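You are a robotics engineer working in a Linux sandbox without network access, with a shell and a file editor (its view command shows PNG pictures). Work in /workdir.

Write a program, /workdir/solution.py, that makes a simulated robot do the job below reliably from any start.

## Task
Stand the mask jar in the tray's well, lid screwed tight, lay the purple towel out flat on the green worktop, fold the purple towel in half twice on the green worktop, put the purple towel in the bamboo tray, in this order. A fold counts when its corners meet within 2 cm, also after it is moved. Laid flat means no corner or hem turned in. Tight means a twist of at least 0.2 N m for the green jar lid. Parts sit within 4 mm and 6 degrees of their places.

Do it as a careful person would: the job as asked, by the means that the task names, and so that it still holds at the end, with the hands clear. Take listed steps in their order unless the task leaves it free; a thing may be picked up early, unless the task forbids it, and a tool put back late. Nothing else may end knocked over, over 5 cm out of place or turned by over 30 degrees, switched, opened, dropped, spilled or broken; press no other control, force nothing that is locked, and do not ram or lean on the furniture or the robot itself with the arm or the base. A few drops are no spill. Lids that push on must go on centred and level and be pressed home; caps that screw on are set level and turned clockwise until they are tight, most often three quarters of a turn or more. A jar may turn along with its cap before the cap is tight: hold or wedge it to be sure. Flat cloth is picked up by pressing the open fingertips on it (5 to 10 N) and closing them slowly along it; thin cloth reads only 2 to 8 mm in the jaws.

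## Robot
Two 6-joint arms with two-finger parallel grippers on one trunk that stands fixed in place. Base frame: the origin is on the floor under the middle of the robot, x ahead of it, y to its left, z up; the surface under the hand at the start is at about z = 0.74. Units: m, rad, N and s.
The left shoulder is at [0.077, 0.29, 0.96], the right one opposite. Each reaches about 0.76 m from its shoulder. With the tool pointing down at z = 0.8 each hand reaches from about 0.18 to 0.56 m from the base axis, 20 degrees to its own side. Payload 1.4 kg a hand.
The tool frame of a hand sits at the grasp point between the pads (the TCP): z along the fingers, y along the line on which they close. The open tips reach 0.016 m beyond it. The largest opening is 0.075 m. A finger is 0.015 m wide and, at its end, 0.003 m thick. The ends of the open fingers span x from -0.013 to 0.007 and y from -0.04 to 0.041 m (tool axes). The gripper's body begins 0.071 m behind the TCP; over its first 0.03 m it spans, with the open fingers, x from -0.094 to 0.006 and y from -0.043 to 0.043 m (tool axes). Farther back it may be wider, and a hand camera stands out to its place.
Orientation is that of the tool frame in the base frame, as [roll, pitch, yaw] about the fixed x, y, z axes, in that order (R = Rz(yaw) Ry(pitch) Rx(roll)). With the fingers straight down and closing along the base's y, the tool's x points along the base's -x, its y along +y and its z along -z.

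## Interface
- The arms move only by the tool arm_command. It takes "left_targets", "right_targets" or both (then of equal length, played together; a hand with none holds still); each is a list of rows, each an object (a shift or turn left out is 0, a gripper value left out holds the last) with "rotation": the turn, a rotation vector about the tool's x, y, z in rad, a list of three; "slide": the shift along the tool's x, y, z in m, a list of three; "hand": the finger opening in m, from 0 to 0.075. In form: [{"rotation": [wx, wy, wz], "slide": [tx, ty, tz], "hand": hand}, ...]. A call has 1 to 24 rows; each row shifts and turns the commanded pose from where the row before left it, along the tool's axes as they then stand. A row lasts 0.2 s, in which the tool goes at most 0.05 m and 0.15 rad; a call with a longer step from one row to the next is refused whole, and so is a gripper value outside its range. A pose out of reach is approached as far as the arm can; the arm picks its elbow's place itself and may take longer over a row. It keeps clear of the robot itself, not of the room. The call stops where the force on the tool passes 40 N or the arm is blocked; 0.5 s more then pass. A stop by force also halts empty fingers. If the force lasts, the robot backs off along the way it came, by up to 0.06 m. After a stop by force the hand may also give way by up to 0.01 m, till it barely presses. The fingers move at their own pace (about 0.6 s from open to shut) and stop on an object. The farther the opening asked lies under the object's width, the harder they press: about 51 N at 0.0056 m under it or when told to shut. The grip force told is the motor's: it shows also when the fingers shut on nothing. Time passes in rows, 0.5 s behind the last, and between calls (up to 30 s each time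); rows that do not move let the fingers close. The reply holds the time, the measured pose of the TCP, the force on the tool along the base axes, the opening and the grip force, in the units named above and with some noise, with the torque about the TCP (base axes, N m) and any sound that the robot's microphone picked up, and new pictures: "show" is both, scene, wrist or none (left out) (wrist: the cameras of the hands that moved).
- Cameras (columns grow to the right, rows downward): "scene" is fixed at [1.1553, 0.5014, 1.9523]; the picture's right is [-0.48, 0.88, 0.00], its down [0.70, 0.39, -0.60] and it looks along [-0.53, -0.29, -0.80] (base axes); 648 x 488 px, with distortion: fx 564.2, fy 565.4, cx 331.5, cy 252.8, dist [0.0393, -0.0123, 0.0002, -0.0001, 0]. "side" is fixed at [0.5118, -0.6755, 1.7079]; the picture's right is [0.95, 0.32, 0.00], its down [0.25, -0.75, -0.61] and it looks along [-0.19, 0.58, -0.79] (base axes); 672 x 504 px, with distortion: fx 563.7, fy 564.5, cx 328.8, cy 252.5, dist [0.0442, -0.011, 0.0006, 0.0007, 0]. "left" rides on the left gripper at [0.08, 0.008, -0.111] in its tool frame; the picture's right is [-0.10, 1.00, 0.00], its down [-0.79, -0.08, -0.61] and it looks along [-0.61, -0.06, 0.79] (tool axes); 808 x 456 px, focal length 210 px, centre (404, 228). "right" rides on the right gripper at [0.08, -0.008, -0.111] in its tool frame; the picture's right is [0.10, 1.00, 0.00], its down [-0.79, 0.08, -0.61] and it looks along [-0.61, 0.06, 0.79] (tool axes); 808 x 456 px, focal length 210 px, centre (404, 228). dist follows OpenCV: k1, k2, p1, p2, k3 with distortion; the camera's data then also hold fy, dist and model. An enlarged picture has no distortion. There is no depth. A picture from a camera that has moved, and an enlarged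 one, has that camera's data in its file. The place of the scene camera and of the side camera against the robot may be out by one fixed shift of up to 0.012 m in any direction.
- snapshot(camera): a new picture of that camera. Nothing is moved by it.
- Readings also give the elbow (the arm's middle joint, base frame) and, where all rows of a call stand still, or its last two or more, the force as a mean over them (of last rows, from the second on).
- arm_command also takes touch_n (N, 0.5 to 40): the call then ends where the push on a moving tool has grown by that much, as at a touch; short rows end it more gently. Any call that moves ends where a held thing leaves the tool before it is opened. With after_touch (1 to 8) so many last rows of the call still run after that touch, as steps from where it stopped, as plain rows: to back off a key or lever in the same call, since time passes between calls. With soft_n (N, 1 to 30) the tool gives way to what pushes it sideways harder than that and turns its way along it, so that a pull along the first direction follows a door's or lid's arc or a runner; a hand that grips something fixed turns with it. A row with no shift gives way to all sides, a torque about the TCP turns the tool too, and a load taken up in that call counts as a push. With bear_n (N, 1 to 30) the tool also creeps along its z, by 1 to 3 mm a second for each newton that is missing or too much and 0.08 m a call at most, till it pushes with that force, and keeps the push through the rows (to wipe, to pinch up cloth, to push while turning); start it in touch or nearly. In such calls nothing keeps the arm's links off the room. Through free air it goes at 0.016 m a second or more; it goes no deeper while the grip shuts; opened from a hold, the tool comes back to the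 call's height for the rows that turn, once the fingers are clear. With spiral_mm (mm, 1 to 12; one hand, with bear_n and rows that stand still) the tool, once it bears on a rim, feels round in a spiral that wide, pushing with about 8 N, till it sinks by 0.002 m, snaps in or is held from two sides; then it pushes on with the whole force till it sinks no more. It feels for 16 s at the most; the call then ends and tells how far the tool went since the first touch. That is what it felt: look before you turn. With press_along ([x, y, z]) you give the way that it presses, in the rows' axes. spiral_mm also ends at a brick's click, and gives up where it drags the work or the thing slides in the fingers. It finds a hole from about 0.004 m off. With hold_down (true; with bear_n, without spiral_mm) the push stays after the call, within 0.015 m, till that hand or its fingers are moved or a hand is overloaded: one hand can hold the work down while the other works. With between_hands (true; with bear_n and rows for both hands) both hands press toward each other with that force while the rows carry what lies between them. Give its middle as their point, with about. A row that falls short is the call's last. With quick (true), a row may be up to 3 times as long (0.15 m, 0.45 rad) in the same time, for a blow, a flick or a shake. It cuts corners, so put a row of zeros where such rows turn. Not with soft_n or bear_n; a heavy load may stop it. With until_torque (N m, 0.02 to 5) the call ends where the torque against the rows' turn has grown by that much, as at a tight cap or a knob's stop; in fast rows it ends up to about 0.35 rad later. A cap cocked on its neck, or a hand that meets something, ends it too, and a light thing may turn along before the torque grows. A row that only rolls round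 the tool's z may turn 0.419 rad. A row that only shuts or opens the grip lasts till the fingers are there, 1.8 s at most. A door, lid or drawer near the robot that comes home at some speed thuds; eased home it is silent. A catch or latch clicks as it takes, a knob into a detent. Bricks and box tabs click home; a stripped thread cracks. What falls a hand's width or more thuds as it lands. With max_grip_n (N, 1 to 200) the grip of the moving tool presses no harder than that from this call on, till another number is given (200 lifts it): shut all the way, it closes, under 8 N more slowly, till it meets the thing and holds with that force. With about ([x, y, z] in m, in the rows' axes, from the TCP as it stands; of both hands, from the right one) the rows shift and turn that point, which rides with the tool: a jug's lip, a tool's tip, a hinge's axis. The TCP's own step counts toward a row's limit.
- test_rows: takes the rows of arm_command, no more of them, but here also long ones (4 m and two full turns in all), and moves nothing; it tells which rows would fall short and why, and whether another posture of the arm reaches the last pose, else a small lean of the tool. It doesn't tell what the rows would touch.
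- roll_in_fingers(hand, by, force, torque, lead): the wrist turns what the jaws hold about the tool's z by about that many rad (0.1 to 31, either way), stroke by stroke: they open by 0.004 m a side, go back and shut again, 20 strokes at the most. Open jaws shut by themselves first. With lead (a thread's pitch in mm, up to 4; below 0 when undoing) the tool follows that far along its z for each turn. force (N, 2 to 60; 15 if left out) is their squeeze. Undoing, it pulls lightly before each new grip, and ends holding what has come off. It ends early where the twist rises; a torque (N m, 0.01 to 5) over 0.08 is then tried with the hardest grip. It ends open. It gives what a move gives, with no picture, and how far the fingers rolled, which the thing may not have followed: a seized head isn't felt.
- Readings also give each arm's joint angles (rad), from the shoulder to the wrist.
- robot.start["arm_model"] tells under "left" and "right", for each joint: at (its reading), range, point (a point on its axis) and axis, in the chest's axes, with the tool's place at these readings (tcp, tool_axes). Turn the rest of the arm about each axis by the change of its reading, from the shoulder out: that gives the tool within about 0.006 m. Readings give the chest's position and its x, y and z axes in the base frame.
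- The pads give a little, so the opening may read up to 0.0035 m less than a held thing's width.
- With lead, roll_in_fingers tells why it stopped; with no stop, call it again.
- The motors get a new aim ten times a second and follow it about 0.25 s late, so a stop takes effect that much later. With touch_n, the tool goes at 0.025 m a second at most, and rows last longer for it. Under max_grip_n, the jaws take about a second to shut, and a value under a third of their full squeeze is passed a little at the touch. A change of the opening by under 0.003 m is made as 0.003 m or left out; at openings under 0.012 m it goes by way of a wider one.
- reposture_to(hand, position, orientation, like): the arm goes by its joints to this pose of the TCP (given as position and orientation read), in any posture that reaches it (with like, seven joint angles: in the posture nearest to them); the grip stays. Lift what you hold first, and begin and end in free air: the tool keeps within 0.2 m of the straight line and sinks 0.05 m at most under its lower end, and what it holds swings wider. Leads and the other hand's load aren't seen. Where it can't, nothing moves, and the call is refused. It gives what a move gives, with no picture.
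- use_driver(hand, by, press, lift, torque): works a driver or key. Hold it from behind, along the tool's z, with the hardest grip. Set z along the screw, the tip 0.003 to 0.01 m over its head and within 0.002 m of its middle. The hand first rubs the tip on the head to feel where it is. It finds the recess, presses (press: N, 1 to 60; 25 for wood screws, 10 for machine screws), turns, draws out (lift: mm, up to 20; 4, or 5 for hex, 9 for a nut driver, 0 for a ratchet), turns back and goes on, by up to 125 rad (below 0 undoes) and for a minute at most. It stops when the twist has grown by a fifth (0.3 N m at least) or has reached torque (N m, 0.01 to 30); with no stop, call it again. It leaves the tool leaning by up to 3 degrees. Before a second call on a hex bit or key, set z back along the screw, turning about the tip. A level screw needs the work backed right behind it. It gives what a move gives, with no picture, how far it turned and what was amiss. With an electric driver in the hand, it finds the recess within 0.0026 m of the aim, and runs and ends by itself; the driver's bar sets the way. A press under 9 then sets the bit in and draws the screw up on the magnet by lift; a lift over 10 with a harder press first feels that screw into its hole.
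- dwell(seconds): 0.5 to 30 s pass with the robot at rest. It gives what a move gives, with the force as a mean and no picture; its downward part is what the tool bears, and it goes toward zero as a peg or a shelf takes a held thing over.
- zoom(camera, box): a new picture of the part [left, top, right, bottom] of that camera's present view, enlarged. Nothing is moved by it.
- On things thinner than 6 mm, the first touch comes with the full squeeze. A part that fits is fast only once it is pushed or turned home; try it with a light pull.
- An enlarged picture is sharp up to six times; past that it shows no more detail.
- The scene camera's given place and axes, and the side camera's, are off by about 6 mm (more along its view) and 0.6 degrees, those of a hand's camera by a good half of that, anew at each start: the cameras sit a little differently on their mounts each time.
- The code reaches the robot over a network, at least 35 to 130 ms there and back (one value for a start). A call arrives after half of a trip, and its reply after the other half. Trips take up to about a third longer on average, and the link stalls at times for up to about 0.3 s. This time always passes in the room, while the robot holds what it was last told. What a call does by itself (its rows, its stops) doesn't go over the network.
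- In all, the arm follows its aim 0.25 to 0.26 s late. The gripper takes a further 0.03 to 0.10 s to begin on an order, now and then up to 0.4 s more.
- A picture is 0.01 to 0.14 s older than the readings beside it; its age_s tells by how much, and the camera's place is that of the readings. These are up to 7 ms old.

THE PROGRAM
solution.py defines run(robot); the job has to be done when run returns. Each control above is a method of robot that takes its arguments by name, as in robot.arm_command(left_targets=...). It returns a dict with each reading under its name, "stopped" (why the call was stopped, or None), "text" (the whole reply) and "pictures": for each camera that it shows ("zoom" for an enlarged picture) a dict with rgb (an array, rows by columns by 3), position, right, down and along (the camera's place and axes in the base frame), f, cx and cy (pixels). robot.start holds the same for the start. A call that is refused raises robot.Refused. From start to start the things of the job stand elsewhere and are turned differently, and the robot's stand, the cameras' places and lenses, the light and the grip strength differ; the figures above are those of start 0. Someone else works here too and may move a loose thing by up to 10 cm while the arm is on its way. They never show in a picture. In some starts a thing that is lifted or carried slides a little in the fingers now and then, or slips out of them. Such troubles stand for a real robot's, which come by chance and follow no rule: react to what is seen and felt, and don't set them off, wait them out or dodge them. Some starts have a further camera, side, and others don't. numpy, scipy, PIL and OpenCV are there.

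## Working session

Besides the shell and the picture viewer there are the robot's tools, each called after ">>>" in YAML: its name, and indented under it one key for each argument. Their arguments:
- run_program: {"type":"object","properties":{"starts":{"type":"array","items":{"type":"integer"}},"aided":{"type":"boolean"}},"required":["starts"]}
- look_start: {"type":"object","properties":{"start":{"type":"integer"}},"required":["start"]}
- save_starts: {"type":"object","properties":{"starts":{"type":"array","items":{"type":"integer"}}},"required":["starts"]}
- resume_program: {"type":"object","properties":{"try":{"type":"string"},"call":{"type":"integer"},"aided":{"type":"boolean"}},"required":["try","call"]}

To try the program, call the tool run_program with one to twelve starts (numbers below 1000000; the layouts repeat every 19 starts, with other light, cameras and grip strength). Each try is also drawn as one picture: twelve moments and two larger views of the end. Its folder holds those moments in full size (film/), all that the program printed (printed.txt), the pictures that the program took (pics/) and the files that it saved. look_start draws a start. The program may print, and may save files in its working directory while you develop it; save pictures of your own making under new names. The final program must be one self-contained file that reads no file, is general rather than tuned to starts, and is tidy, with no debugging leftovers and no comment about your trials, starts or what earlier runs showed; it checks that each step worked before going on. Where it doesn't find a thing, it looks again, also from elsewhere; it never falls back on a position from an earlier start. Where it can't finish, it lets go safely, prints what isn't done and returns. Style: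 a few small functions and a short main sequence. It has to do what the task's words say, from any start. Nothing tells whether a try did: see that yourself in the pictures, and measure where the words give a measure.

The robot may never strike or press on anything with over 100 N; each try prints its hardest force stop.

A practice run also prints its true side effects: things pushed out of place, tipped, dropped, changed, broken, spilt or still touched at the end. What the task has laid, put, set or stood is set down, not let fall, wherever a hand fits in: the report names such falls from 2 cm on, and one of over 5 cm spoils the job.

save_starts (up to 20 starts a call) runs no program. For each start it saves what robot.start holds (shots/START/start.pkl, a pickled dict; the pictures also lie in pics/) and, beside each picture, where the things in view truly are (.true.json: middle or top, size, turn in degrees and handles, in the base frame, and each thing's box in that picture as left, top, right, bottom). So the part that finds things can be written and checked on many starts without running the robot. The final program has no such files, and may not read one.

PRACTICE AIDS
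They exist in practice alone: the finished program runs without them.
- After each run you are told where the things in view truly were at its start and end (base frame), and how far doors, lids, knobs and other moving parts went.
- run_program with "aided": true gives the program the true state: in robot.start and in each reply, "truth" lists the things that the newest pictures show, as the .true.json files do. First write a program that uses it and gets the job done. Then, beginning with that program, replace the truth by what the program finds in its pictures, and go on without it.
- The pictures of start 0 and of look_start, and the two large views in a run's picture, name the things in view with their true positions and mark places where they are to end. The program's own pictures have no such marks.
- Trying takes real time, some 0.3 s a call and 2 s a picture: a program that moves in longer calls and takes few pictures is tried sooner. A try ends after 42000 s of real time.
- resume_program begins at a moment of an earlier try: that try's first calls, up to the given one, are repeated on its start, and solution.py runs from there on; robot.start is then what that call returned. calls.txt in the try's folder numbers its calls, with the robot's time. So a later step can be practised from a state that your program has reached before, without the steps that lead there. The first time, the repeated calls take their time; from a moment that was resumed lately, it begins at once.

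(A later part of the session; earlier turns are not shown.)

>>> run_program:
  starts: [70,71,72,73,74,75,77,78,79,80,81,82]
  aided: true

```text
start 70: the program ran to its end; ended at 359 s after 253 calls; force stops 0; side effects: none; picture: runs/090_start70/film.png
truly, at the start (base frame, m): mask jar middle [0.328, 0.376, 0.764], turned -78.0 degrees; green jar lid middle [0.495, 0.354, 0.747], turned 57.0 degrees; purple towel middle [0.368, 0.01, 0.766], its own corners [[0.296, -0.061, 0.743], [0.461, -0.083, 0.743], [0.45, 0.109, 0.743], [0.284, -0.035, 0.769]], 26% lying open; green worktop top [0.435, -0.012, 0.74], turned -90.0 degrees; tray top [0.301, -0.348, 0.745], turned -90.0 degrees; bamboo tray middle [0.337, -0.348, 0.753], turned -90.0 degrees; tester wipe middle [0.404, 0.517, 0.804], its own corners [[0.373, 0.55, 0.803], [0.375, 0.49, 0.803], [0.435, 0.484, 0.803], [0.433, 0.544, 0.803]], 100% lying open
truly, at the end (base frame, m): mask jar middle [0.469, -0.348, 0.769], turned -149.0 degrees; green jar lid middle [0.469, -0.348, 0.791], turned 152.0 degrees; purple towel middle [0.301, -0.348, 0.758], its own corners [[0.188, -0.297, 0.761], [0.204, -0.297, 0.769], [0.197, -0.288, 0.748], [0.193, -0.297, 0.755]], 26% lying open; green worktop top [0.435, -0.012, 0.74], turned -90.0 degrees; tray top [0.3, -0.348, 0.745], turned -90.0 degrees; compact lid middle [0.305, 0.57, 0.814], turned to -0.0 degrees (shut 0.0, open 115.0); blush compact middle [0.305, 0.57, 0.805], turned -90.0 degrees; tester wipe middle [0.404, 0.517, 0.804], its own corners [[0.373, 0.55, 0.803], [0.375, 0.49, 0.803], [0.435, 0.484, 0.803], [0.433, 0.544, 0.803]], 100% lying open; bamboo tray middle [0.337, -0.348, 0.753], turned -90.0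 degrees; stray mascara middle [0.395, 0.63, 0.86], turned 0.0 degrees; pink scent flask middle [0.275, -0.633, 0.774], turned -85.0 degrees; tester brush middle [0.338, 0.687, 0.808], turned 86.0 degrees; atomiser pump middle [0.425, -0.653, 0.782], turned -90.0 degrees; glass cloth middle [0.538, 0.588, 0.803], its own corners [[0.459, 0.66, 0.804], [0.467, 0.512, 0.803], [0.614, 0.517, 0.803], [0.606, 0.665, 0.803]], 100% lying open; purple scent flask middle [0.291, -0.703, 0.774], turned -87.0 degrees; tester brush middle [0.338, 0.727, 0.808], turned 86.0 degrees
truly, parts that move: compact lid turns from 0 (shut) to 115 (open) degrees: -0 at the start, -0 to -0 on the way, -0 at the end
the tray was not found

start 71: the program ran to its end; ended at 484 s after 284 calls; force stops 0; side effects: none; picture: runs/090_start71/film.png
truly, at the start (base frame, m): mask jar middle [0.506, 0.336, 0.764], turned 11.0 degrees; green jar lid middle [0.432, 0.227, 0.747], turned -24.0 degrees; purple towel middle [0.466, 0.062, 0.762], its own corners [[0.374, 0.005, 0.743], [0.54, -0.039, 0.743], [0.602, 0.11, 0.743], [0.375, 0.006, 0.769]], 27% lying open; green worktop top [0.535, -0.012, 0.74], turned -90.0 degrees; tray top [0.401, -0.348, 0.745], turned -90.0 degrees; bamboo tray middle [0.437, -0.348, 0.753], turned -90.0 degrees
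truly, at the end (base frame, m): mask jar middle [0.569, -0.347, 0.769], turned -79.0 degrees; green jar lid middle [0.569, -0.347, 0.79], turned -4.0 degrees; purple towel middle [0.402, -0.343, 0.758], its own corners [[0.288, -0.286, 0.759], [0.302, -0.295, 0.77], [0.3, -0.291, 0.748], [0.292, -0.293, 0.754]], 26% lying open; green worktop top [0.535, -0.012, 0.74], turned -90.0 degrees; tray top [0.4, -0.347, 0.745], turned -90.0 degrees; compact lid middle [0.405, 0.57, 0.814], turned to -0.0 degrees (shut 0.0, open 115.0); blush compact middle [0.405, 0.57, 0.805], turned -90.0 degrees; bamboo tray middle [0.437, -0.347, 0.753], turned -90.0 degrees; tester wipe middle [0.504, 0.517, 0.804], its own corners [[0.473, 0.55, 0.803], [0.475, 0.49, 0.803], [0.535, 0.484, 0.803], [0.533, 0.544, 0.803]], 100% lying open; pink scent flask middle [0.375, -0.633, 0.774], turned -85.0 degrees; stray mascara middle [0.495, 0.63, 0.86], turned 0.0 degrees; tester brush middle [0.438, 0.687, 0.808], turned 86.0 degrees; purple scent flask middle [0.391, -0.703, 0.774], turned -87.0 degrees; atomiser pump middle [0.525, -0.653, 0.782], turned -90.0 degrees; tester brush middle [0.438, 0.727, 0.808], turned 86.0 degrees; atomiser pump middle [0.525, -0.703, 0.782], turned -90.0 degrees
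truly, parts that move: compact lid turns from 0 (shut) to 115 (open) degrees: -0 at the start, -0 to -0 on the way, -0 at the end
the tray was not found

start 72: the program ran to its end; ended at 711 s after 411 calls; force stops 0; side effects: none; picture: runs/090_start72/film.png
truly, at the start (base frame, m): mask jar middle [0.674, 0.35, 0.764], turned -63.0 degrees; green jar lid middle [0.506, 0.318, 0.747], turned 99.0 degrees; purple towel middle [0.498, 0.033, 0.764], its own corners [[0.412, 0.013, 0.743], [0.532, -0.09, 0.743], [0.633, 0.034, 0.759], [0.398, 0.012, 0.777]], 27% lying open; tray top [0.401, -0.298, 0.745], turned -90.0 degrees; bamboo tray middle [0.437, -0.298, 0.753], turned -90.0 degrees; tester wipe middle [0.504, 0.567, 0.804], its own corners [[0.473, 0.6, 0.803], [0.475, 0.54, 0.803], [0.535, 0.534, 0.803], [0.533, 0.594, 0.803]], 100% lying open; compact lid middle [0.405, 0.62, 0.814], turned to -0.0 degrees (shut 0.0, open 115.0); blush compact middle [0.405, 0.62, 0.805], turned -90.0 degrees
truly, at the end (base frame, m): mask jar middle [0.567, -0.313, 0.769], turned 130.0 degrees; green jar lid middle [0.567, -0.313, 0.791], turned 104.0 degrees; purple towel middle [0.397, -0.315, 0.758], its own corners [[0.295, -0.266, 0.767], [0.284, -0.258, 0.757], [0.292, -0.258, 0.753], [0.3, -0.242, 0.748]], 27% lying open; green worktop top [0.535, 0.038, 0.74], turned -90.0 degrees; tray top [0.398, -0.308, 0.745], turned -92.0 degrees; pink scent flask middle [0.375, -0.583, 0.774], turned -85.0 degrees; compact lid middle [0.405, 0.62, 0.814], turned to -0.0 degrees (shut 0.0, open 115.0); blush compact middle [0.405, 0.62, 0.805], turned -90.0 degrees; bamboo tray middle [0.434, -0.309, 0.753], turned -92.0 degrees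; tester wipe middle [0.504, 0.567, 0.804], its own corners [[0.473, 0.6, 0.803], [0.475, 0.54, 0.803], [0.535, 0.534, 0.803], [0.533, 0.594, 0.803]], 100% lying open; purple scent flask middle [0.391, -0.653, 0.774], turned -87.0 degrees; stray mascara middle [0.495, 0.68, 0.86], turned 0.0 degrees; atomiser pump middle [0.525, -0.603, 0.782], turned -90.0 degrees; atomiser pump middle [0.525, -0.653, 0.782], turned -90.0 degrees; teal scent flask middle [0.383, -0.722, 0.774], turned -97.0 degrees; pump holder middle [0.525, -0.653, 0.769], turned -90.0 degrees
truly, parts that move: compact lid turns from 0 (shut) to 115 (open) degrees: -0 at the start, -0 to -0 on the way, -0 at the end
Trying again: the fingers missed the towel
Trying again: the fingers missed the towel
the tray was not found

start 73: the program ran to its end; ended at 322 s after 210 calls; force stops 0; side effects: fa towel is still touched; picture: runs/090_start73/film.png
truly, at the start (base frame, m): mask jar middle [0.365, 0.344, 0.764], turned -161.0 degrees; green jar lid middle [0.238, 0.479, 0.747], turned -127.0 degrees; purple towel middle [0.407, 0.213, 0.765], its own corners [[0.326, 0.16, 0.743], [0.48, 0.102, 0.743], [0.52, 0.29, 0.743], [0.307, 0.196, 0.777]], 27% lying open; green worktop top [0.435, 0.088, 0.74], turned -90.0 degrees; tray top [0.301, -0.248, 0.745], turned -90.0 degrees; bamboo tray middle [0.337, -0.248, 0.753], turned -90.0 degrees; tester wipe middle [0.404, 0.617, 0.804], its own corners [[0.373, 0.65, 0.803], [0.375, 0.59, 0.803], [0.435, 0.584, 0.803], [0.433, 0.644, 0.803]], 100% lying open; compact lid middle [0.305, 0.67, 0.814], turned to -0.0 degrees (shut 0.0, open 115.0); blush compact middle [0.305, 0.67, 0.805], turned -90.0 degrees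; stray mascara middle [0.395, 0.73, 0.86], turned 0.0 degrees
truly, at the end (base frame, m): mask jar middle [0.468, -0.248, 0.769], turned 32.0 degrees; green jar lid middle [0.468, -0.248, 0.791], turned -144.0 degrees; purple towel middle [0.401, 0.017, 0.759], its own corners [[0.473, 0.071, 0.816], [0.432, -0.062, 0.778], [0.456, 0.141, 0.743], [0.456, 0.142, 0.755]], 30% lying open; green worktop top [0.435, 0.088, 0.74], turned -90.0 degrees; tray top [0.3, -0.248, 0.745], turned -90.0 degrees; tester wipe middle [0.404, 0.617, 0.804], its own corners [[0.373, 0.65, 0.803], [0.375, 0.59, 0.803], [0.435, 0.584, 0.803], [0.433, 0.644, 0.803]], 100% lying open; bamboo tray middle [0.336, -0.248, 0.753], turned -90.0 degrees; compact lid middle [0.305, 0.67, 0.814], turned to -0.0 degrees (shut 0.0, open 115.0); blush compact middle [0.305, 0.67, 0.805], turned -90.0 degrees; glass cloth middle [0.538, 0.688, 0.803], its own corners [[0.459, 0.76, 0.804], [0.467, 0.612, 0.803], [0.614, 0.617, 0.803], [0.606, 0.765, 0.803]], 100% lying open
truly, parts that move: compact lid turns from 0 (shut) to 115 (open) degrees: -0 at the start, -0 to -0 on the way, -0 at the end
no smooth path was found

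start 74: the program ran to its end; ended at 740 s after 382 calls; force stops 0; side effects: fa towel is still touched; picture: runs/090_start74/film.png
truly, at the start (base frame, m): mask jar middle [0.545, 0.267, 0.764], turned -86.0 degrees; green jar lid middle [0.253, 0.324, 0.747], turned 68.0 degrees; purple towel middle [0.439, 0.132, 0.765], its own corners [[0.364, 0.059, 0.743], [0.528, 0.044, 0.743], [0.533, 0.218, 0.766], [0.354, 0.078, 0.773]], 26% lying open; green worktop top [0.435, 0.038, 0.74], turned -90.0 degrees; tray top [0.301, -0.298, 0.745], turned -90.0 degrees; compact lid middle [0.305, 0.62, 0.814], turned to -0.0 degrees (shut 0.0, open 115.0); blush compact middle [0.305, 0.62, 0.805], turned -90.0 degrees; tester wipe middle [0.404, 0.567, 0.804], its own corners [[0.373, 0.6, 0.803], [0.375, 0.54, 0.803], [0.435, 0.534, 0.803], [0.433, 0.594, 0.803]], 100% lying open; stray mascara middle [0.395, 0.68, 0.86], turned 0.0 degrees; bamboo tray middle [0.337, -0.298, 0.753], turned -90.0 degrees; tester brush middle [0.338, 0.737, 0.808], turned 86.0 degrees; tester brush middle [0.338, 0.777, 0.808], turned 86.0 degrees; glass cloth middle [0.538, 0.638, 0.803], its own corners [[0.459, 0.71, 0.804], [0.467, 0.562, 0.803], [0.614, 0.567, 0.803], [0.606, 0.715, 0.803]], 100% lying open
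truly, at the end (base frame, m): mask jar middle [0.471, -0.298, 0.769], turned 138.0 degrees; green jar lid middle [0.471, -0.298, 0.791], turned 70.0 degrees; purple towel middle [0.491, 0.056, 0.748], its own corners [[0.422, -0.15, 0.753], [0.435, -0.154, 0.743], [0.434, 0.277, 0.743], [0.563, 0.182, 0.745]], 47% lying open; green worktop top [0.435, 0.038, 0.74], turned -90.0 degrees; tray top [0.301, -0.298, 0.745], turned -90.0 degrees; bamboo tray middle [0.337, -0.298, 0.753], turned -90.0 degrees; tester wipe middle [0.404, 0.567, 0.804], its own corners [[0.373, 0.6, 0.803], [0.375, 0.54, 0.803], [0.435, 0.534, 0.803], [0.433, 0.594, 0.803]], 100% lying open; polish shaker cord middle [0.834, 0.018, 0.952]; finished work tray middle [0.865, 0.33, 0.942], turned 90.0 degrees; brush pot middle [0.87, -0.15, 0.965], turned 0.0 degrees; gel nail lamp cord middle [0.822, -0.314, 0.952]; gel brush middle [0.854, -0.15, 1.001], turned -64.0 degrees; glass cloth middle [0.538, 0.638, 0.803], its own corners [[0.459, 0.71, 0.804], [0.467, 0.562, 0.803], [0.614, 0.567, 0.803], [0.606, 0.715, 0.803]], 100% lying open; polish shaker plug middle [0.792, 0.01, 1.04], turned 90.0 degrees; gel nail lamp plug middle [0.792, -0.29, 1.04], turned 90.0 degrees; blush compact middle [0.305, 0.62, 0.805], turned -90.0 degrees
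truly, parts that move: compact lid turns from 0 (shut) to 115 (open) degrees: -0 at the start, -0 to -0 on the way, -0 at the end
Trying again: the jar isn't where it was seen
Trying again: the fingers missed the towel
it did not work in all tries

start 75: the program ran to its end; ended at 516 s after 308 calls; force stops 0; side effects: none; picture: runs/090_start75/film.png
truly, at the start (base frame, m): mask jar middle [0.497, 0.258, 0.764], turned 128.0 degrees; green jar lid middle [0.583, 0.413, 0.747], turned -122.0 degrees; purple towel middle [0.464, 0.122, 0.765], its own corners [[0.378, 0.099, 0.743], [0.499, -0.004, 0.743], [0.568, 0.149, 0.743], [0.366, 0.103, 0.778]], 26% lying open; green worktop top [0.435, 0.038, 0.74], turned -90.0 degrees; tray top [0.301, -0.298, 0.745], turned -90.0 degrees; compact lid middle [0.305, 0.62, 0.814], turned to -0.0 degrees (shut 0.0, open 115.0); blush compact middle [0.305, 0.62, 0.805], turned -90.0 degrees; tester wipe middle [0.404, 0.567, 0.804], its own corners [[0.373, 0.6, 0.803], [0.375, 0.54, 0.803], [0.435, 0.534, 0.803], [0.433, 0.594, 0.803]], 100% lying open; stray mascara middle [0.395, 0.68, 0.86], turned 0.0 degrees; tester brush middle [0.338, 0.737, 0.808], turned 86.0 degrees; bamboo tray middle [0.337, -0.298, 0.753], turned -90.0 degrees; tester brush middle [0.338, 0.777, 0.808], turned 86.0 degrees; glass cloth middle [0.538, 0.638, 0.803], its own corners [[0.459, 0.71, 0.804], [0.467, 0.562, 0.803], [0.614, 0.567, 0.803], [0.606, 0.715, 0.803]], 100% lying open
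truly, at the end (base frame, m): mask jar middle [0.47, -0.299, 0.769], turned 6.0 degrees; green jar lid middle [0.47, -0.299, 0.791], turned -130.0 degrees; purple towel middle [0.3, -0.303, 0.759], its own corners [[0.204, -0.243, 0.761], [0.221, -0.233, 0.768], [0.204, -0.219, 0.75], [0.205, -0.243, 0.755]], 26% lying open; green worktop top [0.435, 0.038, 0.74], turned -90.0 degrees; tray top [0.301, -0.298, 0.745], turned -90.0 degrees; tester wipe middle [0.404, 0.567, 0.804], its own corners [[0.373, 0.6, 0.803], [0.375, 0.54, 0.803], [0.435, 0.534, 0.803], [0.433, 0.594, 0.803]], 100% lying open; bamboo tray middle [0.337, -0.298, 0.753], turned -90.0 degrees; compact lid middle [0.305, 0.62, 0.814], turned to -0.0 degrees (shut 0.0, open 115.0); blush compact middle [0.305, 0.62, 0.805], turned -90.0 degrees; pink scent flask middle [0.275, -0.583, 0.774], turned -85.0 degrees; atomiser pump middle [0.425, -0.603, 0.782], turned -90.0 degrees; stray mascara middle [0.395, 0.68, 0.86], turned 0.0 degrees; purple scent flask middle [0.291, -0.653, 0.774], turned -87.0 degrees; atomiser pump middle [0.425, -0.653, 0.782], turned -90.0 degrees; pump holder middle [0.425, -0.653, 0.769], turned -90.0 degrees; atomiser pump middle [0.425, -0.703, 0.782], turned -90.0 degrees
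truly, parts that move: compact lid turns from 0 (shut) to 115 (open) degrees: -0 at the start, -0 to -0 on the way, -0 at the end; shaker cup turns from 0 (shut) to 360 (open) degrees: -0 at the start, -0 to -0 on the way, -0 at the end
the tray was not found

start 77: the program ran to its end; ended at 508 s after 355 calls; force stops 0; side effects: none; picture: runs/090_start77/film.png
truly, at the start (base frame, m): mask jar middle [0.62, 0.358, 0.764], turned 161.0 degrees; green jar lid middle [0.433, 0.34, 0.747], turned 95.0 degrees; purple towel middle [0.547, 0.082, 0.763], its own corners [[0.455, 0.028, 0.743], [0.62, -0.02, 0.743], [0.675, 0.13, 0.743], [0.455, 0.035, 0.776]], 27% lying open; green worktop top [0.585, 0.038, 0.74], turned -90.0 degrees; tray top [0.451, -0.298, 0.745], turned -90.0 degrees; compact lid middle [0.455, 0.62, 0.814], turned to -0.0 degrees (shut 0.0, open 115.0); blush compact middle [0.455, 0.62, 0.805], turned -90.0 degrees; bamboo tray middle [0.487, -0.298, 0.753], turned -90.0 degrees; tester wipe middle [0.554, 0.567, 0.804], its own corners [[0.523, 0.6, 0.803], [0.525, 0.54, 0.803], [0.585, 0.534, 0.803], [0.583, 0.594, 0.803]], 100% lying open; stray mascara middle [0.545, 0.68, 0.86], turned 0.0 degrees; tester brush middle [0.488, 0.737, 0.808], turned 86.0 degrees; tester brush middle [0.488, 0.777, 0.808], turned 86.0 degrees
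truly, at the end (base frame, m): mask jar middle [0.44, 0.207, 0.764], turned -34.0 degrees; green jar lid middle [0.424, 0.275, 0.747], turned -82.0 degrees; purple towel middle [0.547, 0.082, 0.763], its own corners [[0.455, 0.028, 0.743], [0.62, -0.02, 0.743], [0.675, 0.13, 0.743], [0.455, 0.035, 0.776]], 27% lying open; green worktop top [0.585, 0.038, 0.74], turned -90.0 degrees; tray top [0.451, -0.298, 0.745], turned -90.0 degrees; pink scent flask middle [0.425, -0.583, 0.774], turned -85.0 degrees; bamboo tray middle [0.487, -0.298, 0.753], turned -90.0 degrees; tester wipe middle [0.554, 0.567, 0.804], its own corners [[0.523, 0.6, 0.803], [0.525, 0.54, 0.803], [0.585, 0.534, 0.803], [0.583, 0.594, 0.803]], 100% lying open; purple scent flask middle [0.441, -0.653, 0.774], turned -87.0 degrees; compact lid middle [0.455, 0.62, 0.814], turned to -0.0 degrees (shut 0.0, open 115.0); blush compact middle [0.455, 0.62, 0.805], turned -90.0 degrees; atomiser pump middle [0.575, -0.603, 0.782], turned -90.0 degrees; teal scent flask middle [0.433, -0.722, 0.774], turned -97.0 degrees; atomiser pump middle [0.575, -0.653, 0.782], turned -90.0 degrees; pump holder middle [0.575, -0.653, 0.769], turned -90.0 degrees
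truly, parts that move: compact lid turns from 0 (shut) to 115 (open) degrees: -0 at the start, -0 to -0 on the way, -0 at the end
Trying again: the closed jar isn't where it was seen
Trying again: the lid did not go home
Trying again: the lid isn't where it was seen
Trying again: the lid did not go home
Trying again: the lid did not go home
Trying again: the closed jar isn't where it was seen
it did not work in all tries

start 78: the program ran to its end; ended at 520 s after 291 calls; force stops 1, the hardest at 72 N; side effects: fa towel on the floor; picture: runs/090_start78/film.png
truly, at the start (base frame, m): mask jar middle [0.554, 0.383, 0.764], turned -53.0 degrees; green jar lid middle [0.461, 0.219, 0.747], turned -75.0 degrees; purple towel middle [0.354, 0.099, 0.764], its own corners [[0.278, 0.022, 0.743], [0.45, 0.011, 0.743], [0.445, 0.189, 0.754], [0.276, 0.038, 0.772]], 27% lying open; green worktop top [0.435, -0.012, 0.74], turned -90.0 degrees; tray top [0.301, -0.348, 0.745], turned -90.0 degrees; compact lid middle [0.305, 0.57, 0.814], turned to -0.0 degrees (shut 0.0, open 115.0); blush compact middle [0.305, 0.57, 0.805], turned -90.0 degrees; tester wipe middle [0.404, 0.517, 0.804], its own corners [[0.373, 0.55, 0.803], [0.375, 0.49, 0.803], [0.435, 0.484, 0.803], [0.433, 0.544, 0.803]], 100% lying open; stray mascara middle [0.395, 0.63, 0.86], turned 0.0 degrees; bamboo tray middle [0.337, -0.348, 0.753], turned -90.0 degrees; tester brush middle [0.338, 0.687, 0.808], turned 86.0 degrees; tester brush middle [0.338, 0.727, 0.808], turned 86.0 degrees; glass cloth middle [0.538, 0.588, 0.803], its own corners [[0.459, 0.66, 0.804], [0.467, 0.512, 0.803], [0.614, 0.517, 0.803], [0.606, 0.665, 0.803]], 100% lying open
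truly, at the end (base frame, m): mask jar middle [0.469, -0.348, 0.769], turned 146.0 degrees; green jar lid middle [0.469, -0.348, 0.791], turned -107.0 degrees; purple towel middle [0.378, 0.467, 0.018], its own corners [[0.41, 0.536, 0.041], [0.231, 0.362, 0.008], [0.322, 0.525, 0.003], [0.489, 0.401, 0.003]], 29% lying open; green worktop top [0.435, -0.012, 0.74], turned -90.0 degrees; tray top [0.3, -0.348, 0.745], turned -90.0 degrees; compact lid middle [0.305, 0.57, 0.814], turned to -0.0 degrees (shut 0.0, open 115.0); blush compact middle [0.305, 0.57, 0.805], turned -90.0 degrees; tester wipe middle [0.404, 0.517, 0.804], its own corners [[0.373, 0.55, 0.803], [0.375, 0.49, 0.803], [0.435, 0.484, 0.803], [0.433, 0.544, 0.803]], 100% lying open; bamboo tray middle [0.336, -0.348, 0.753], turned -90.0 degrees; stray mascara middle [0.395, 0.63, 0.86], turned 0.0 degrees; pink scent flask middle [0.275, -0.633, 0.774], turned -85.0 degrees; tester brush middle [0.338, 0.687, 0.808], turned 86.0 degrees; atomiser pump middle [0.425, -0.653, 0.782], turned -90.0 degrees; glass cloth middle [0.538, 0.588, 0.803], its own corners [[0.459, 0.66, 0.804], [0.467, 0.512, 0.803], [0.614, 0.517, 0.803], [0.606, 0.665, 0.803]], 100% lying open; tester brush middle [0.338, 0.727, 0.808], turned 86.0 degrees; purple scent flask middle [0.291, -0.703, 0.774], turned -87.0 degrees
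truly, parts that move: compact lid turns from 0 (shut) to 115 (open) degrees: -0 at the start, -0 to -0 on the way, -0 at the end
Trying again: the fingers missed the towel
Trying again: a hand was stopped on its way
Trying again: the towel was not found
Trying again: the towel was not found
Trying again: the towel was not found
Trying again: the towel was not found
it did not work in all tries

start 79: the program ran to its end; ended at 320 s after 190 calls; force stops 0; side effects: none; picture: runs/090_start79/film.png
truly, at the start (base frame, m): mask jar middle [0.559, 0.282, 0.764], turned 117.0 degrees; green jar lid middle [0.297, 0.427, 0.747], turned 39.0 degrees; purple towel middle [0.525, 0.118, 0.764], its own corners [[0.438, 0.046, 0.743], [0.606, 0.015, 0.743], [0.593, 0.191, 0.762], [0.436, 0.079, 0.773]], 26% lying open; green worktop top [0.535, 0.038, 0.74], turned -90.0 degrees; tray top [0.401, -0.298, 0.745], turned -90.0 degrees; compact lid middle [0.405, 0.62, 0.814], turned to -0.0 degrees (shut 0.0, open 115.0); blush compact middle [0.405, 0.62, 0.805], turned -90.0 degrees; tester wipe middle [0.504, 0.567, 0.804], its own corners [[0.473, 0.6, 0.803], [0.475, 0.54, 0.803], [0.535, 0.534, 0.803], [0.533, 0.594, 0.803]], 100% lying open; stray mascara middle [0.495, 0.68, 0.86], turned 0.0 degrees; bamboo tray middle [0.437, -0.298, 0.753], turned -90.0 degrees; tester brush middle [0.438, 0.737, 0.808], turned 86.0 degrees; tester brush middle [0.438, 0.777, 0.808], turned 86.0 degrees
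truly, at the end (base frame, m): mask jar middle [0.418, 0.371, 0.767], turned -169.0 degrees; green jar lid middle [0.414, 0.393, 0.768], turned -167.0 degrees; purple towel middle [0.525, 0.118, 0.764], its own corners [[0.438, 0.046, 0.743], [0.606, 0.015, 0.743], [0.593, 0.191, 0.762], [0.436, 0.079, 0.773]], 26% lying open; green worktop top [0.535, 0.038, 0.74], turned -90.0 degrees; tray top [0.401, -0.298, 0.745], turned -90.0 degrees; tester wipe middle [0.504, 0.567, 0.804], its own corners [[0.473, 0.6, 0.803], [0.475, 0.54, 0.803], [0.535, 0.534, 0.803], [0.533, 0.594, 0.803]], 100% lying open; compact lid middle [0.405, 0.62, 0.814], turned to -0.0 degrees (shut 0.0, open 115.0); blush compact middle [0.405, 0.62, 0.805], turned -90.0 degrees; pink scent flask middle [0.375, -0.583, 0.774], turned -85.0 degrees; stray mascara middle [0.495, 0.68, 0.86], turned 0.0 degrees; bamboo tray middle [0.437, -0.298, 0.753], turned -90.0 degrees; glass cloth middle [0.638, 0.638, 0.803], its own corners [[0.559, 0.71, 0.804], [0.567, 0.562, 0.803], [0.714, 0.567, 0.803], [0.706, 0.715, 0.803]], 100% lying open; tester brush middle [0.438, 0.737, 0.808], turned 86.0 degrees; purple scent flask middle [0.391, -0.653, 0.774], turned -87.0 degrees; atomiser pump middle [0.525, -0.603, 0.782], turned -90.0 degrees; tester brush middle [0.438, 0.777, 0.808], turned 86.0 degrees
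truly, parts that move: compact lid turns from 0 (shut) to 115 (open) degrees: -0 at the start, -0 to -0 on the way, -0 at the end
Trying again: a hand was stopped on its way
Trying again: the right hand missed the jar
Trying again: the closed jar isn't where it was seen
Trying again: the closed jar isn't where it was seen
Trying again: the right hand missed the jar
Trying again: the closed jar isn't where it was seen
Trying again: the closed jar isn't where it was seen
it did not work in all tries

start 80: the program ran to its end; ended at 618 s after 326 calls; force stops 0; side effects: fa towel is still touched; picture: runs/090_start80/film.png
truly, at the start (base frame, m): mask jar middle [0.332, 0.252, 0.764], turned -62.0 degrees; green jar lid middle [0.66, 0.279, 0.747], turned 65.0 degrees; purple towel middle [0.562, 0.068, 0.763], its own corners [[0.467, 0.021, 0.743], [0.619, -0.05, 0.743], [0.712, 0.092, 0.749], [0.469, 0.046, 0.769]], 28% lying open; green worktop top [0.535, -0.012, 0.74], turned -90.0 degrees; tray top [0.401, -0.348, 0.745], turned -90.0 degrees; compact lid middle [0.405, 0.57, 0.814], turned to -0.0 degrees (shut 0.0, open 115.0); blush compact middle [0.405, 0.57, 0.805], turned -90.0 degrees; tester wipe middle [0.504, 0.517, 0.804], its own corners [[0.473, 0.55, 0.803], [0.475, 0.49, 0.803], [0.535, 0.484, 0.803], [0.533, 0.544, 0.803]], 100% lying open; stray mascara middle [0.495, 0.63, 0.86], turned 0.0 degrees; tester brush middle [0.438, 0.687, 0.808], turned 86.0 degrees; bamboo tray middle [0.437, -0.348, 0.753], turned -90.0 degrees; tester brush middle [0.438, 0.727, 0.808], turned 86.0 degrees; glass cloth middle [0.638, 0.588, 0.803], its own corners [[0.559, 0.66, 0.804], [0.567, 0.512, 0.803], [0.714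, 0.517, 0.803], [0.706, 0.665, 0.803]], 100% lying open
truly, at the end (base frame, m): mask jar middle [0.568, -0.36, 0.769], turned 155.0 degrees; green jar lid middle [0.568, -0.36, 0.791], turned 66.0 degrees; purple towel middle [0.536, 0.02, 0.752], its own corners [[0.605, -0.1, 0.746], [0.547, -0.245, 0.748], [0.412, 0.138, 0.744], [0.517, 0.28, 0.744]], 41% lying open; green worktop top [0.535, -0.012, 0.74], turned -90.0 degrees; tray top [0.398, -0.357, 0.745], turned -91.0 degrees; bamboo tray middle [0.435, -0.358, 0.753], turned -91.0 degrees; tester wipe middle [0.504, 0.517, 0.804], its own corners [[0.473, 0.55, 0.803], [0.475, 0.49, 0.803], [0.535, 0.484, 0.803], [0.533, 0.544, 0.803]], 100% lying open; blush compact middle [0.405, 0.57, 0.805], turned -90.0 degrees; compact lid middle [0.405, 0.57, 0.814], turned to -0.0 degrees (shut 0.0, open 115.0); glass cloth middle [0.638, 0.588, 0.803], its own corners [[0.559, 0.66, 0.804], [0.567, 0.512, 0.803], [0.714, 0.517, 0.803], [0.706, 0.665, 0.803]], 100% lying open; stray mascara middle [0.495, 0.63, 0.86], turned 0.0 degrees; atomiser pump middle [0.525, -0.653, 0.782], turned -90.0 degrees; pink scent flask middle [0.375, -0.633, 0.774], turned -85.0 degrees; tester brush middle [0.438, 0.687, 0.808], turned 86.0 degrees
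truly, parts that move: compact lid turns from 0 (shut) to 115 (open) degrees: -0 at the start, -0 to -0 on the way, -0 at the end
Trying again: no way was found to stroke the towel
it did not work in all tries

start 81: the program ran to its end; ended at 424 s after 259 calls; force stops 0; side effects: none; picture: runs/090_start81/film.png
truly, at the start (base frame, m): mask jar middle [0.366, 0.229, 0.764], turned 138.0 degrees; green jar lid middle [0.389, 0.393, 0.747], turned 128.0 degrees; purple towel middle [0.415, 0.008, 0.766], its own corners [[0.326, -0.039, 0.743], [0.478, -0.104, 0.743], [0.521, 0.068, 0.743], [0.326, -0.022, 0.785]], 24% lying open; green worktop top [0.435, -0.012, 0.74], turned -90.0 degrees; tray top [0.301, -0.348, 0.745], turned -90.0 degrees; bamboo tray middle [0.337, -0.348, 0.753], turned -90.0 degrees; tester wipe middle [0.404, 0.517, 0.804], its own corners [[0.373, 0.55, 0.803], [0.375, 0.49, 0.803], [0.435, 0.484, 0.803], [0.433, 0.544, 0.803]], 100% lying open; compact lid middle [0.305, 0.57, 0.814], turned to -0.0 degrees (shut 0.0, open 115.0); blush compact middle [0.305, 0.57, 0.805], turned -90.0 degrees
truly, at the end (base frame, m): mask jar middle [0.471, -0.348, 0.769], turned 31.0 degrees; green jar lid middle [0.471, -0.348, 0.791], turned 129.0 degrees; purple towel middle [0.304, -0.35, 0.757], its own corners [[0.189, -0.296, 0.762], [0.202, -0.297, 0.77], [0.203, -0.293, 0.748], [0.195, -0.297, 0.754]], 26% lying open; green worktop top [0.435, -0.012, 0.74], turned -90.0 degrees; tray top [0.301, -0.348, 0.745], turned -90.0 degrees; compact lid middle [0.305, 0.57, 0.814], turned to -0.0 degrees (shut 0.0, open 115.0); blush compact middle [0.305, 0.57, 0.805], turned -90.0 degrees; tester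 wipe middle [0.404, 0.517, 0.804], its own corners [[0.373, 0.55, 0.803], [0.375, 0.49, 0.803], [0.435, 0.484, 0.803], [0.433, 0.544, 0.803]], 100% lying open; bamboo tray middle [0.337, -0.348, 0.753], turned -90.0 degrees; stray mascara middle [0.395, 0.63, 0.86], turned 0.0 degrees; pink scent flask middle [0.275, -0.633, 0.774], turned -85.0 degrees; tester brush middle [0.338, 0.687, 0.808], turned 86.0 degrees; atomiser pump middle [0.425, -0.653, 0.782], turned -90.0 degrees; purple scent flask middle [0.291, -0.703, 0.774], turned -87.0 degrees; glass cloth middle [0.538, 0.588, 0.803], its own corners [[0.459, 0.66, 0.804], [0.467, 0.512, 0.803], [0.614, 0.517, 0.803], [0.606, 0.665, 0.803]], 100% lying open; tester brush middle [0.338, 0.727, 0.808], turned 86.0 degrees
truly, parts that move: compact lid turns from 0 (shut) to 115 (open) degrees: -0 at the start, -0 to -0 on the way, -0 at the end
the tray was not found

start 82: the program ran to its end; ended at 286 s after 229 calls; force stops 0; side effects: none; picture: runs/090_start82/film.png
truly, at the start (base frame, m): mask jar middle [0.444, 0.321, 0.764], turned 47.0 degrees; green jar lid middle [0.365, 0.188, 0.747], turned 69.0 degrees; purple towel middle [0.416, 0.055, 0.765], its own corners [[0.322, 0.017, 0.743], [0.462, -0.07, 0.743], [0.534, 0.103, 0.743], [0.313, 0.085, 0.762]], 26% lying open; green worktop top [0.435, -0.012, 0.74], turned -90.0 degrees; tray top [0.301, -0.348, 0.745], turned -90.0 degrees; bamboo tray middle [0.337, -0.348, 0.753], turned -90.0 degrees; tester wipe middle [0.404, 0.517, 0.804], its own corners [[0.373, 0.55, 0.803], [0.375, 0.49, 0.803], [0.435, 0.484, 0.803], [0.433, 0.544, 0.803]], 100% lying open
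truly, at the end (base frame, m): mask jar middle [0.248, 0.048, 0.767], turned -157.0 degrees; green jar lid middle [0.24, 0.069, 0.768], turned -161.0 degrees; purple towel middle [0.417, 0.056, 0.764], its own corners [[0.322, 0.017, 0.743], [0.462, -0.07, 0.743], [0.536, 0.102, 0.743], [0.316, 0.1, 0.756]], 27% lying open; green worktop top [0.435, -0.012, 0.74], turned -90.0 degrees; tray top [0.301, -0.348, 0.745], turned -90.0 degrees; bamboo tray middle [0.337, -0.348, 0.753], turned -90.0 degrees; pink scent flask middle [0.275, -0.633, 0.774], turned -85.0 degrees; atomiser pump middle [0.425, -0.653, 0.782], turned -90.0 degrees; purple scent flask middle [0.291, -0.703, 0.774], turned -87.0 degrees; atomiser pump middle [0.425, -0.703, 0.782], turned -90.0 degrees; pump holder middle [0.425, -0.703, 0.769], turned -90.0 degrees; atomiser pump middle [0.425, -0.753, 0.782], turned -90.0 degrees; teal scent flask middle [0.283, -0.772, 0.774], turned -97.0 degrees
truly, parts that move: compact lid turns from 0 (shut) to 115 (open) degrees: -0 at the start, -0 to -0 on the way, -0 at the end
Trying again: a hand was stopped on its way
Trying again: the closed jar isn't where it was seen
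Trying again: the closed jar isn't where it was seen
Trying again: the closed jar isn't where it was seen
Trying again: the closed jar isn't where it was seen
Trying again: the closed jar isn't where it was seen
Trying again: the closed jar isn't where it was seen
it did not work in all tries
```

```bash
cd /workdir/dev; cat js.sh; for s in 79 82; do echo == $s; sed -E 's/ +/ /g' ../runs/090_start$s/dev.txt | grep -n -m1 -B14 -A7 "FAILED" | cut -d- -f2- | cut -c1-230; done
```

```text
for d in /workdir/runs/$1_start*; do echo "== ${d##*/}"; grep "FAILED\| seat \| step \| pick \|  !.*\(short\|force\|thud\|sound\|left the\)" $d/dev.txt | sed 's/the //g; s/  */ /g' | cut -c1-${2:-60} | tr '\n' '|'; echo; done
== 79
34 measure [m3] the lid [305.2 428.5 0. ] 0.33 0.95
37 at l [305 429 19] [0.0 0.0 0.03] Fz 0.2 gap 74.6 [303.3 428.4 19. ]
42 hold [m4] the lid [451.9 346.4 69.5] 0.39 0.003296 [-0.2 -0. 19. ]
42 measure [m5] the jar [452. 288.8 0. ] 0.37 0.87
47 seat the jar 0.0004075 [0.5 0.8]
50 turned 3.00 l [453 290 58] [-0.0 0.01 -1.34] Fz 17.2 gap 54.5
57 measure [m6] the closed jar [452.8 289.3 0. ] 0.20 0.97
60 at l [454 288 54] [0.0 -0.0 1.63] Fz 1.6 gap 75.0 [452.9 287.3 53. ]
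64 turned 6.00 l [456 289 50] [0.0 0.0 -1.37] Fz 16.8 gap 54.0
70 step [476. 364.]
70 pick the closed jar 0 -0.02759
73 measure [m7] the closed jar [456. 286.2 0. ] 0.23 0.93
76 at l [456 286 56] [0.01 -0.0 -0.03] Fz 0.6 gap 75.0 [454. 286.3 53. ]
 ! 79 arm_command ['stopped in row 6 (left hand): the held thing left the tool; the commanded pose is now the measured one']
23:79 FAILED a hand was stopped on its way
84 step [452. 406.]
84 pick the closed jar 0 0.25
87 measure [m8] the closed jar [455. 379.5 0. ] -0.10 0.81
90 at l [453 379 54] [0.01 0.0 0.26] Fz 0.0 gap 74.5 [453.1 379. 53. ]
95 hold [m9] the closed jar [356.8 251.4 176.9] -0.07735 0.006915 [-1.2 -0. 53.9]
100 measure [m10] the jar [350.3 242.2 176.9] 0.007382 1.00
103 side r [351 242 191] [0.42 1.15 1.11] Fz -0.1 gap 75.0 [-6.5 -9.3]
== 82
91 side r [351 242 184] [0.42 1.15 -2.85] Fz 0.6 gap 75.2 [-1.5 0.8]
92 side r [353 241 184] [0.44 1.13 3.05] Fz -0.4 gap 54.4 l [355 240 219] [-0.0 0.01 1.35] Fz -0.4 gap 54.4
93 stroke l [359 241 219] [0.01 0.0 1.4] Fz 0.0 gap 54.4 r [356 239 183] [0.46 1.11 2.61] Fz -0.2 gap 53.6
 ! 112 arm_command ['stopped in row 3 (left hand): the torque grew by the amount asked; the commanded pose is now the measured one']
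112 tight 0.10 l [363 240 218] [0.01 -0.01 1.39] Fz 1.8 gap 54.4 r [360 237 182] [0.48 1.09 2.44] Fz 0.3 gap 52.8
113 tight 0.43 l [363 240 217] [0.01 -0.01 1.39] Fz 0.4 gap 54.4 r [360 237 182] [0.48 1.09 2.45] Fz 0.2 gap 52.8
117 hold [m9] the closed jar [361.5 240.9 167.3] 0.18 0.0028 [-1.2 -0. 50. ]
123 hold [m10] the closed jar [281.1 -29.5 22.6] 0.32 0.0028 [-0.9 -0. 50. ]
125 down 0.00302
131 step [284. -71.]
131 pick the closed jar 0 0.89
134 measure [m11] the closed jar [282.2 -22.8 0. ] 0.21 0.90
137 at r [283 -22 55] [0.0 0.0 0.89] Fz 0.7 gap 75.2 [281. -24.3 53. ]
 ! 140 arm_command ['stopped in row 5 (right hand): the held thing left the tool; the commanded pose is now the measured one']
37:140 FAILED a hand was stopped on its way
145 step [236. 58.]
151 pick the closed jar 0 -0.91
154 measure [m12] the closed jar [234.8 68.7 0. ] -0.06885 0.69
154 FAILED the closed jar isn't where it was seen
160 step [236. 61.]
166 pick the closed jar 0 -0.90
169 measure [m13] the closed jar [234.5 68.7 0. ] -0.06326 0.69
```

```bash
cd /workdir/runs; for f in $(grep -l "left the tool" */dev.txt); do echo "== $f"; grep -B3 -A3 "left the tool" $f | grep -E "pick|left the|step|pinch|hold|at " | sed -E 's/ +/ /g; s/; the commanded.*//' | cut -c1-110; done | head -70; ls -d 0[5-9]*start* | wc -l; echo; sed -E 's/ +/ /g' 090_start77/dev.txt | head -52 | cut -c1-110
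```

```text
== 009_start13/dev.txt
STATE saved at call 36
37 t 44.6 p [422.9 109.8 197.2] F [2.19, -0.7, -0.16] Tq [-0.05, 0.05, 0.13] gap 0.004 49.8 stopped in row 8 (
37 t 44.6 p [ 414. -137.7 205.3] F [2.02, 0.44, 0.48] Tq [0.04, 0.04, -0.04] gap 0.0 45.6 stopped in row 8 (ri
== 032_start13/dev.txt
 ! 76 arm_command ['stopped in row 14 (left hand): the held thing left the tool
== 066_start61/dev.txt
137 at r [288 3 53] [0.15 0.19 0.92] Fz 0.1 gap 75.0 [287.1 1.3 52.2]
141 hold [m17] the closed jar [286.8 0.3 19.5] 0.19 0.24 [10.7 -0. 51.5]
 ! 142 arm_command ['stopped in row 4 (right hand): the held thing left the tool
147 step [287. -32.]
148 pick the closed jar 0.24 0.92
== 066_start67/dev.txt
59 at l [450 244 53] [-0.0 0.0 -0.16] Fz 0.3 gap 74.9 [449.5 243.3 53. ]
63 hold [m7] the closed jar [448.2 243.4 18.3] 0.36 -0.003257 [-1.8 -0. 52.8]
 ! 64 arm_command ['stopped in row 5 (left hand): the held thing left the tool
== 090_start79/dev.txt
70 pick the closed jar 0 -0.02759
76 at l [456 286 56] [0.01 -0.0 -0.03] Fz 0.6 gap 75.0 [454. 286.3 53. ]
 ! 79 arm_command ['stopped in row 6 (left hand): the held thing left the tool
84 step [452. 406.]
84 pick the closed jar 0 0.25
== 090_start82/dev.txt
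131 pick the closed jar 0 0.89
137 at r [283 -22 55] [0.0 0.0 0.89] Fz 0.7 gap 75.2 [281. -24.3 53. ]
 ! 140 arm_command ['stopped in row 5 (right hand): the held thing left the tool
145 step [236. 58.]
151 pick the closed jar 0 -0.91
94

12 step [425. 346.]
12 pick the jar 0.48 0.13
15 measure [m1] the jar [613.8 366. 0. ] 0.16 0.78
18 at l [608 365 31] [0.48 0.06 0.13] Fz 0.4 gap 74.9 [607.4 365.2 29.9]
23 hold [m2] the jar [446.5 260. 19.5] 0.06363 0.49 [ 9.5 0. 29.9]
25 down -0.0004974
31 step [422. 346.]
31 pick the lid 0 0.13
34 measure [m3] the lid [424.8 345.5 0. ] 0.31 0.96
37 at l [425 346 20] [0.0 0.0 0.13] Fz -0.4 gap 74.9 [422.8 345.2 19. ]
42 hold [m4] the lid [459. 316.6 61.8] 0.33 0.004739 [ 0.5 -0. 20.2]
42 measure [m5] the jar [454.5 260.5 0. ] 0.30 0.84
47 seat the jar 0.01147 [ 0.5 -2.6]
51 seat the jar -0.001885 [ 1.6 -6.1]
53 turned 0.84 l [455 254 62] [-0.31 -0.3 0.75] Fz 13.7 gap 54.6
59 measure [m6] the closed jar [457.5 254.7 0. ] -0.11 0.73
59 FAILED the closed jar isn't where it was seen
65 step [374. 214.]
65 pick the lid 0 -0.27
68 measure [m7] the lid [374.8 213.7 0. ] 0.37 0.94
71 at l [375 214 20] [0.01 -0.0 -0.27] Fz -0.6 gap 74.5 [372.8 214.3 19. ]
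76 hold [m8] the lid [462.6 313.9 64.9] 0.38 0.01174 [ 0.5 -0. 20.1]
76 measure [m9] the jar [458. 257. 0.] 0.32 0.83
81 seat the jar 0.0108 [ 0.8 -0.8]
85 seat the jar 0.007144 [ 2.4 -4.6]
89 seat the jar 0.006872 [3.7 3.4]
93 seat the jar 0.006781 [ 1.6 -2.9]
97 seat the jar 0.006611 [ 2. -0.6]
101 seat the jar 0.005711 [ 1.2 -0.5]
105 seat the jar 0.005386 [1.7 0.3]
105 FAILED the lid did not go home
120 step [374. 208.]
120 pick the lid 0 -0.29
123 measure [m10] the lid [355.8 226.2 0. ] -0.18 0.03585
123 FAILED the lid isn't where it was seen
129 step [335. 274.]
129 pick the lid 0 -0.0943
132 measure [m11] the lid [335.5 274.2 0. ] 0.36 0.94
135 at l [333 275 18] [-0.0 0.0 -0.1] Fz 1.5 gap 74.9 [333.5 274.4 19. ]
140 hold [m12] the lid [462.2 322.1 61.9] 0.42 -0.004225 [-2.7 -0. 18.1]
140 measure [m13] the jar [459. 265.8 0. ] 0.32 0.82
145 seat the jar 0.01087 [ 0.9 -2.1]
149 seat the jar 0.009623 [ 1.4 -2.9]
153 seat the jar 0.006244 [ 3.6 -0.5]
157 seat the jar 0.005433 [ 2.3 -1. ]
161 seat the jar 0.00585 [2.3 0.1]
165 seat the jar 0.005789 [0.7 0.5]
169 seat the jar 0.005118 [ 1. -2.1]
169 FAILED the lid did not go home
186 step [335. 277.]
186 pick the lid 0 -0.08347
189 measure [m14] the lid [333.2 277.2 0. ] 0.36 0.94
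```

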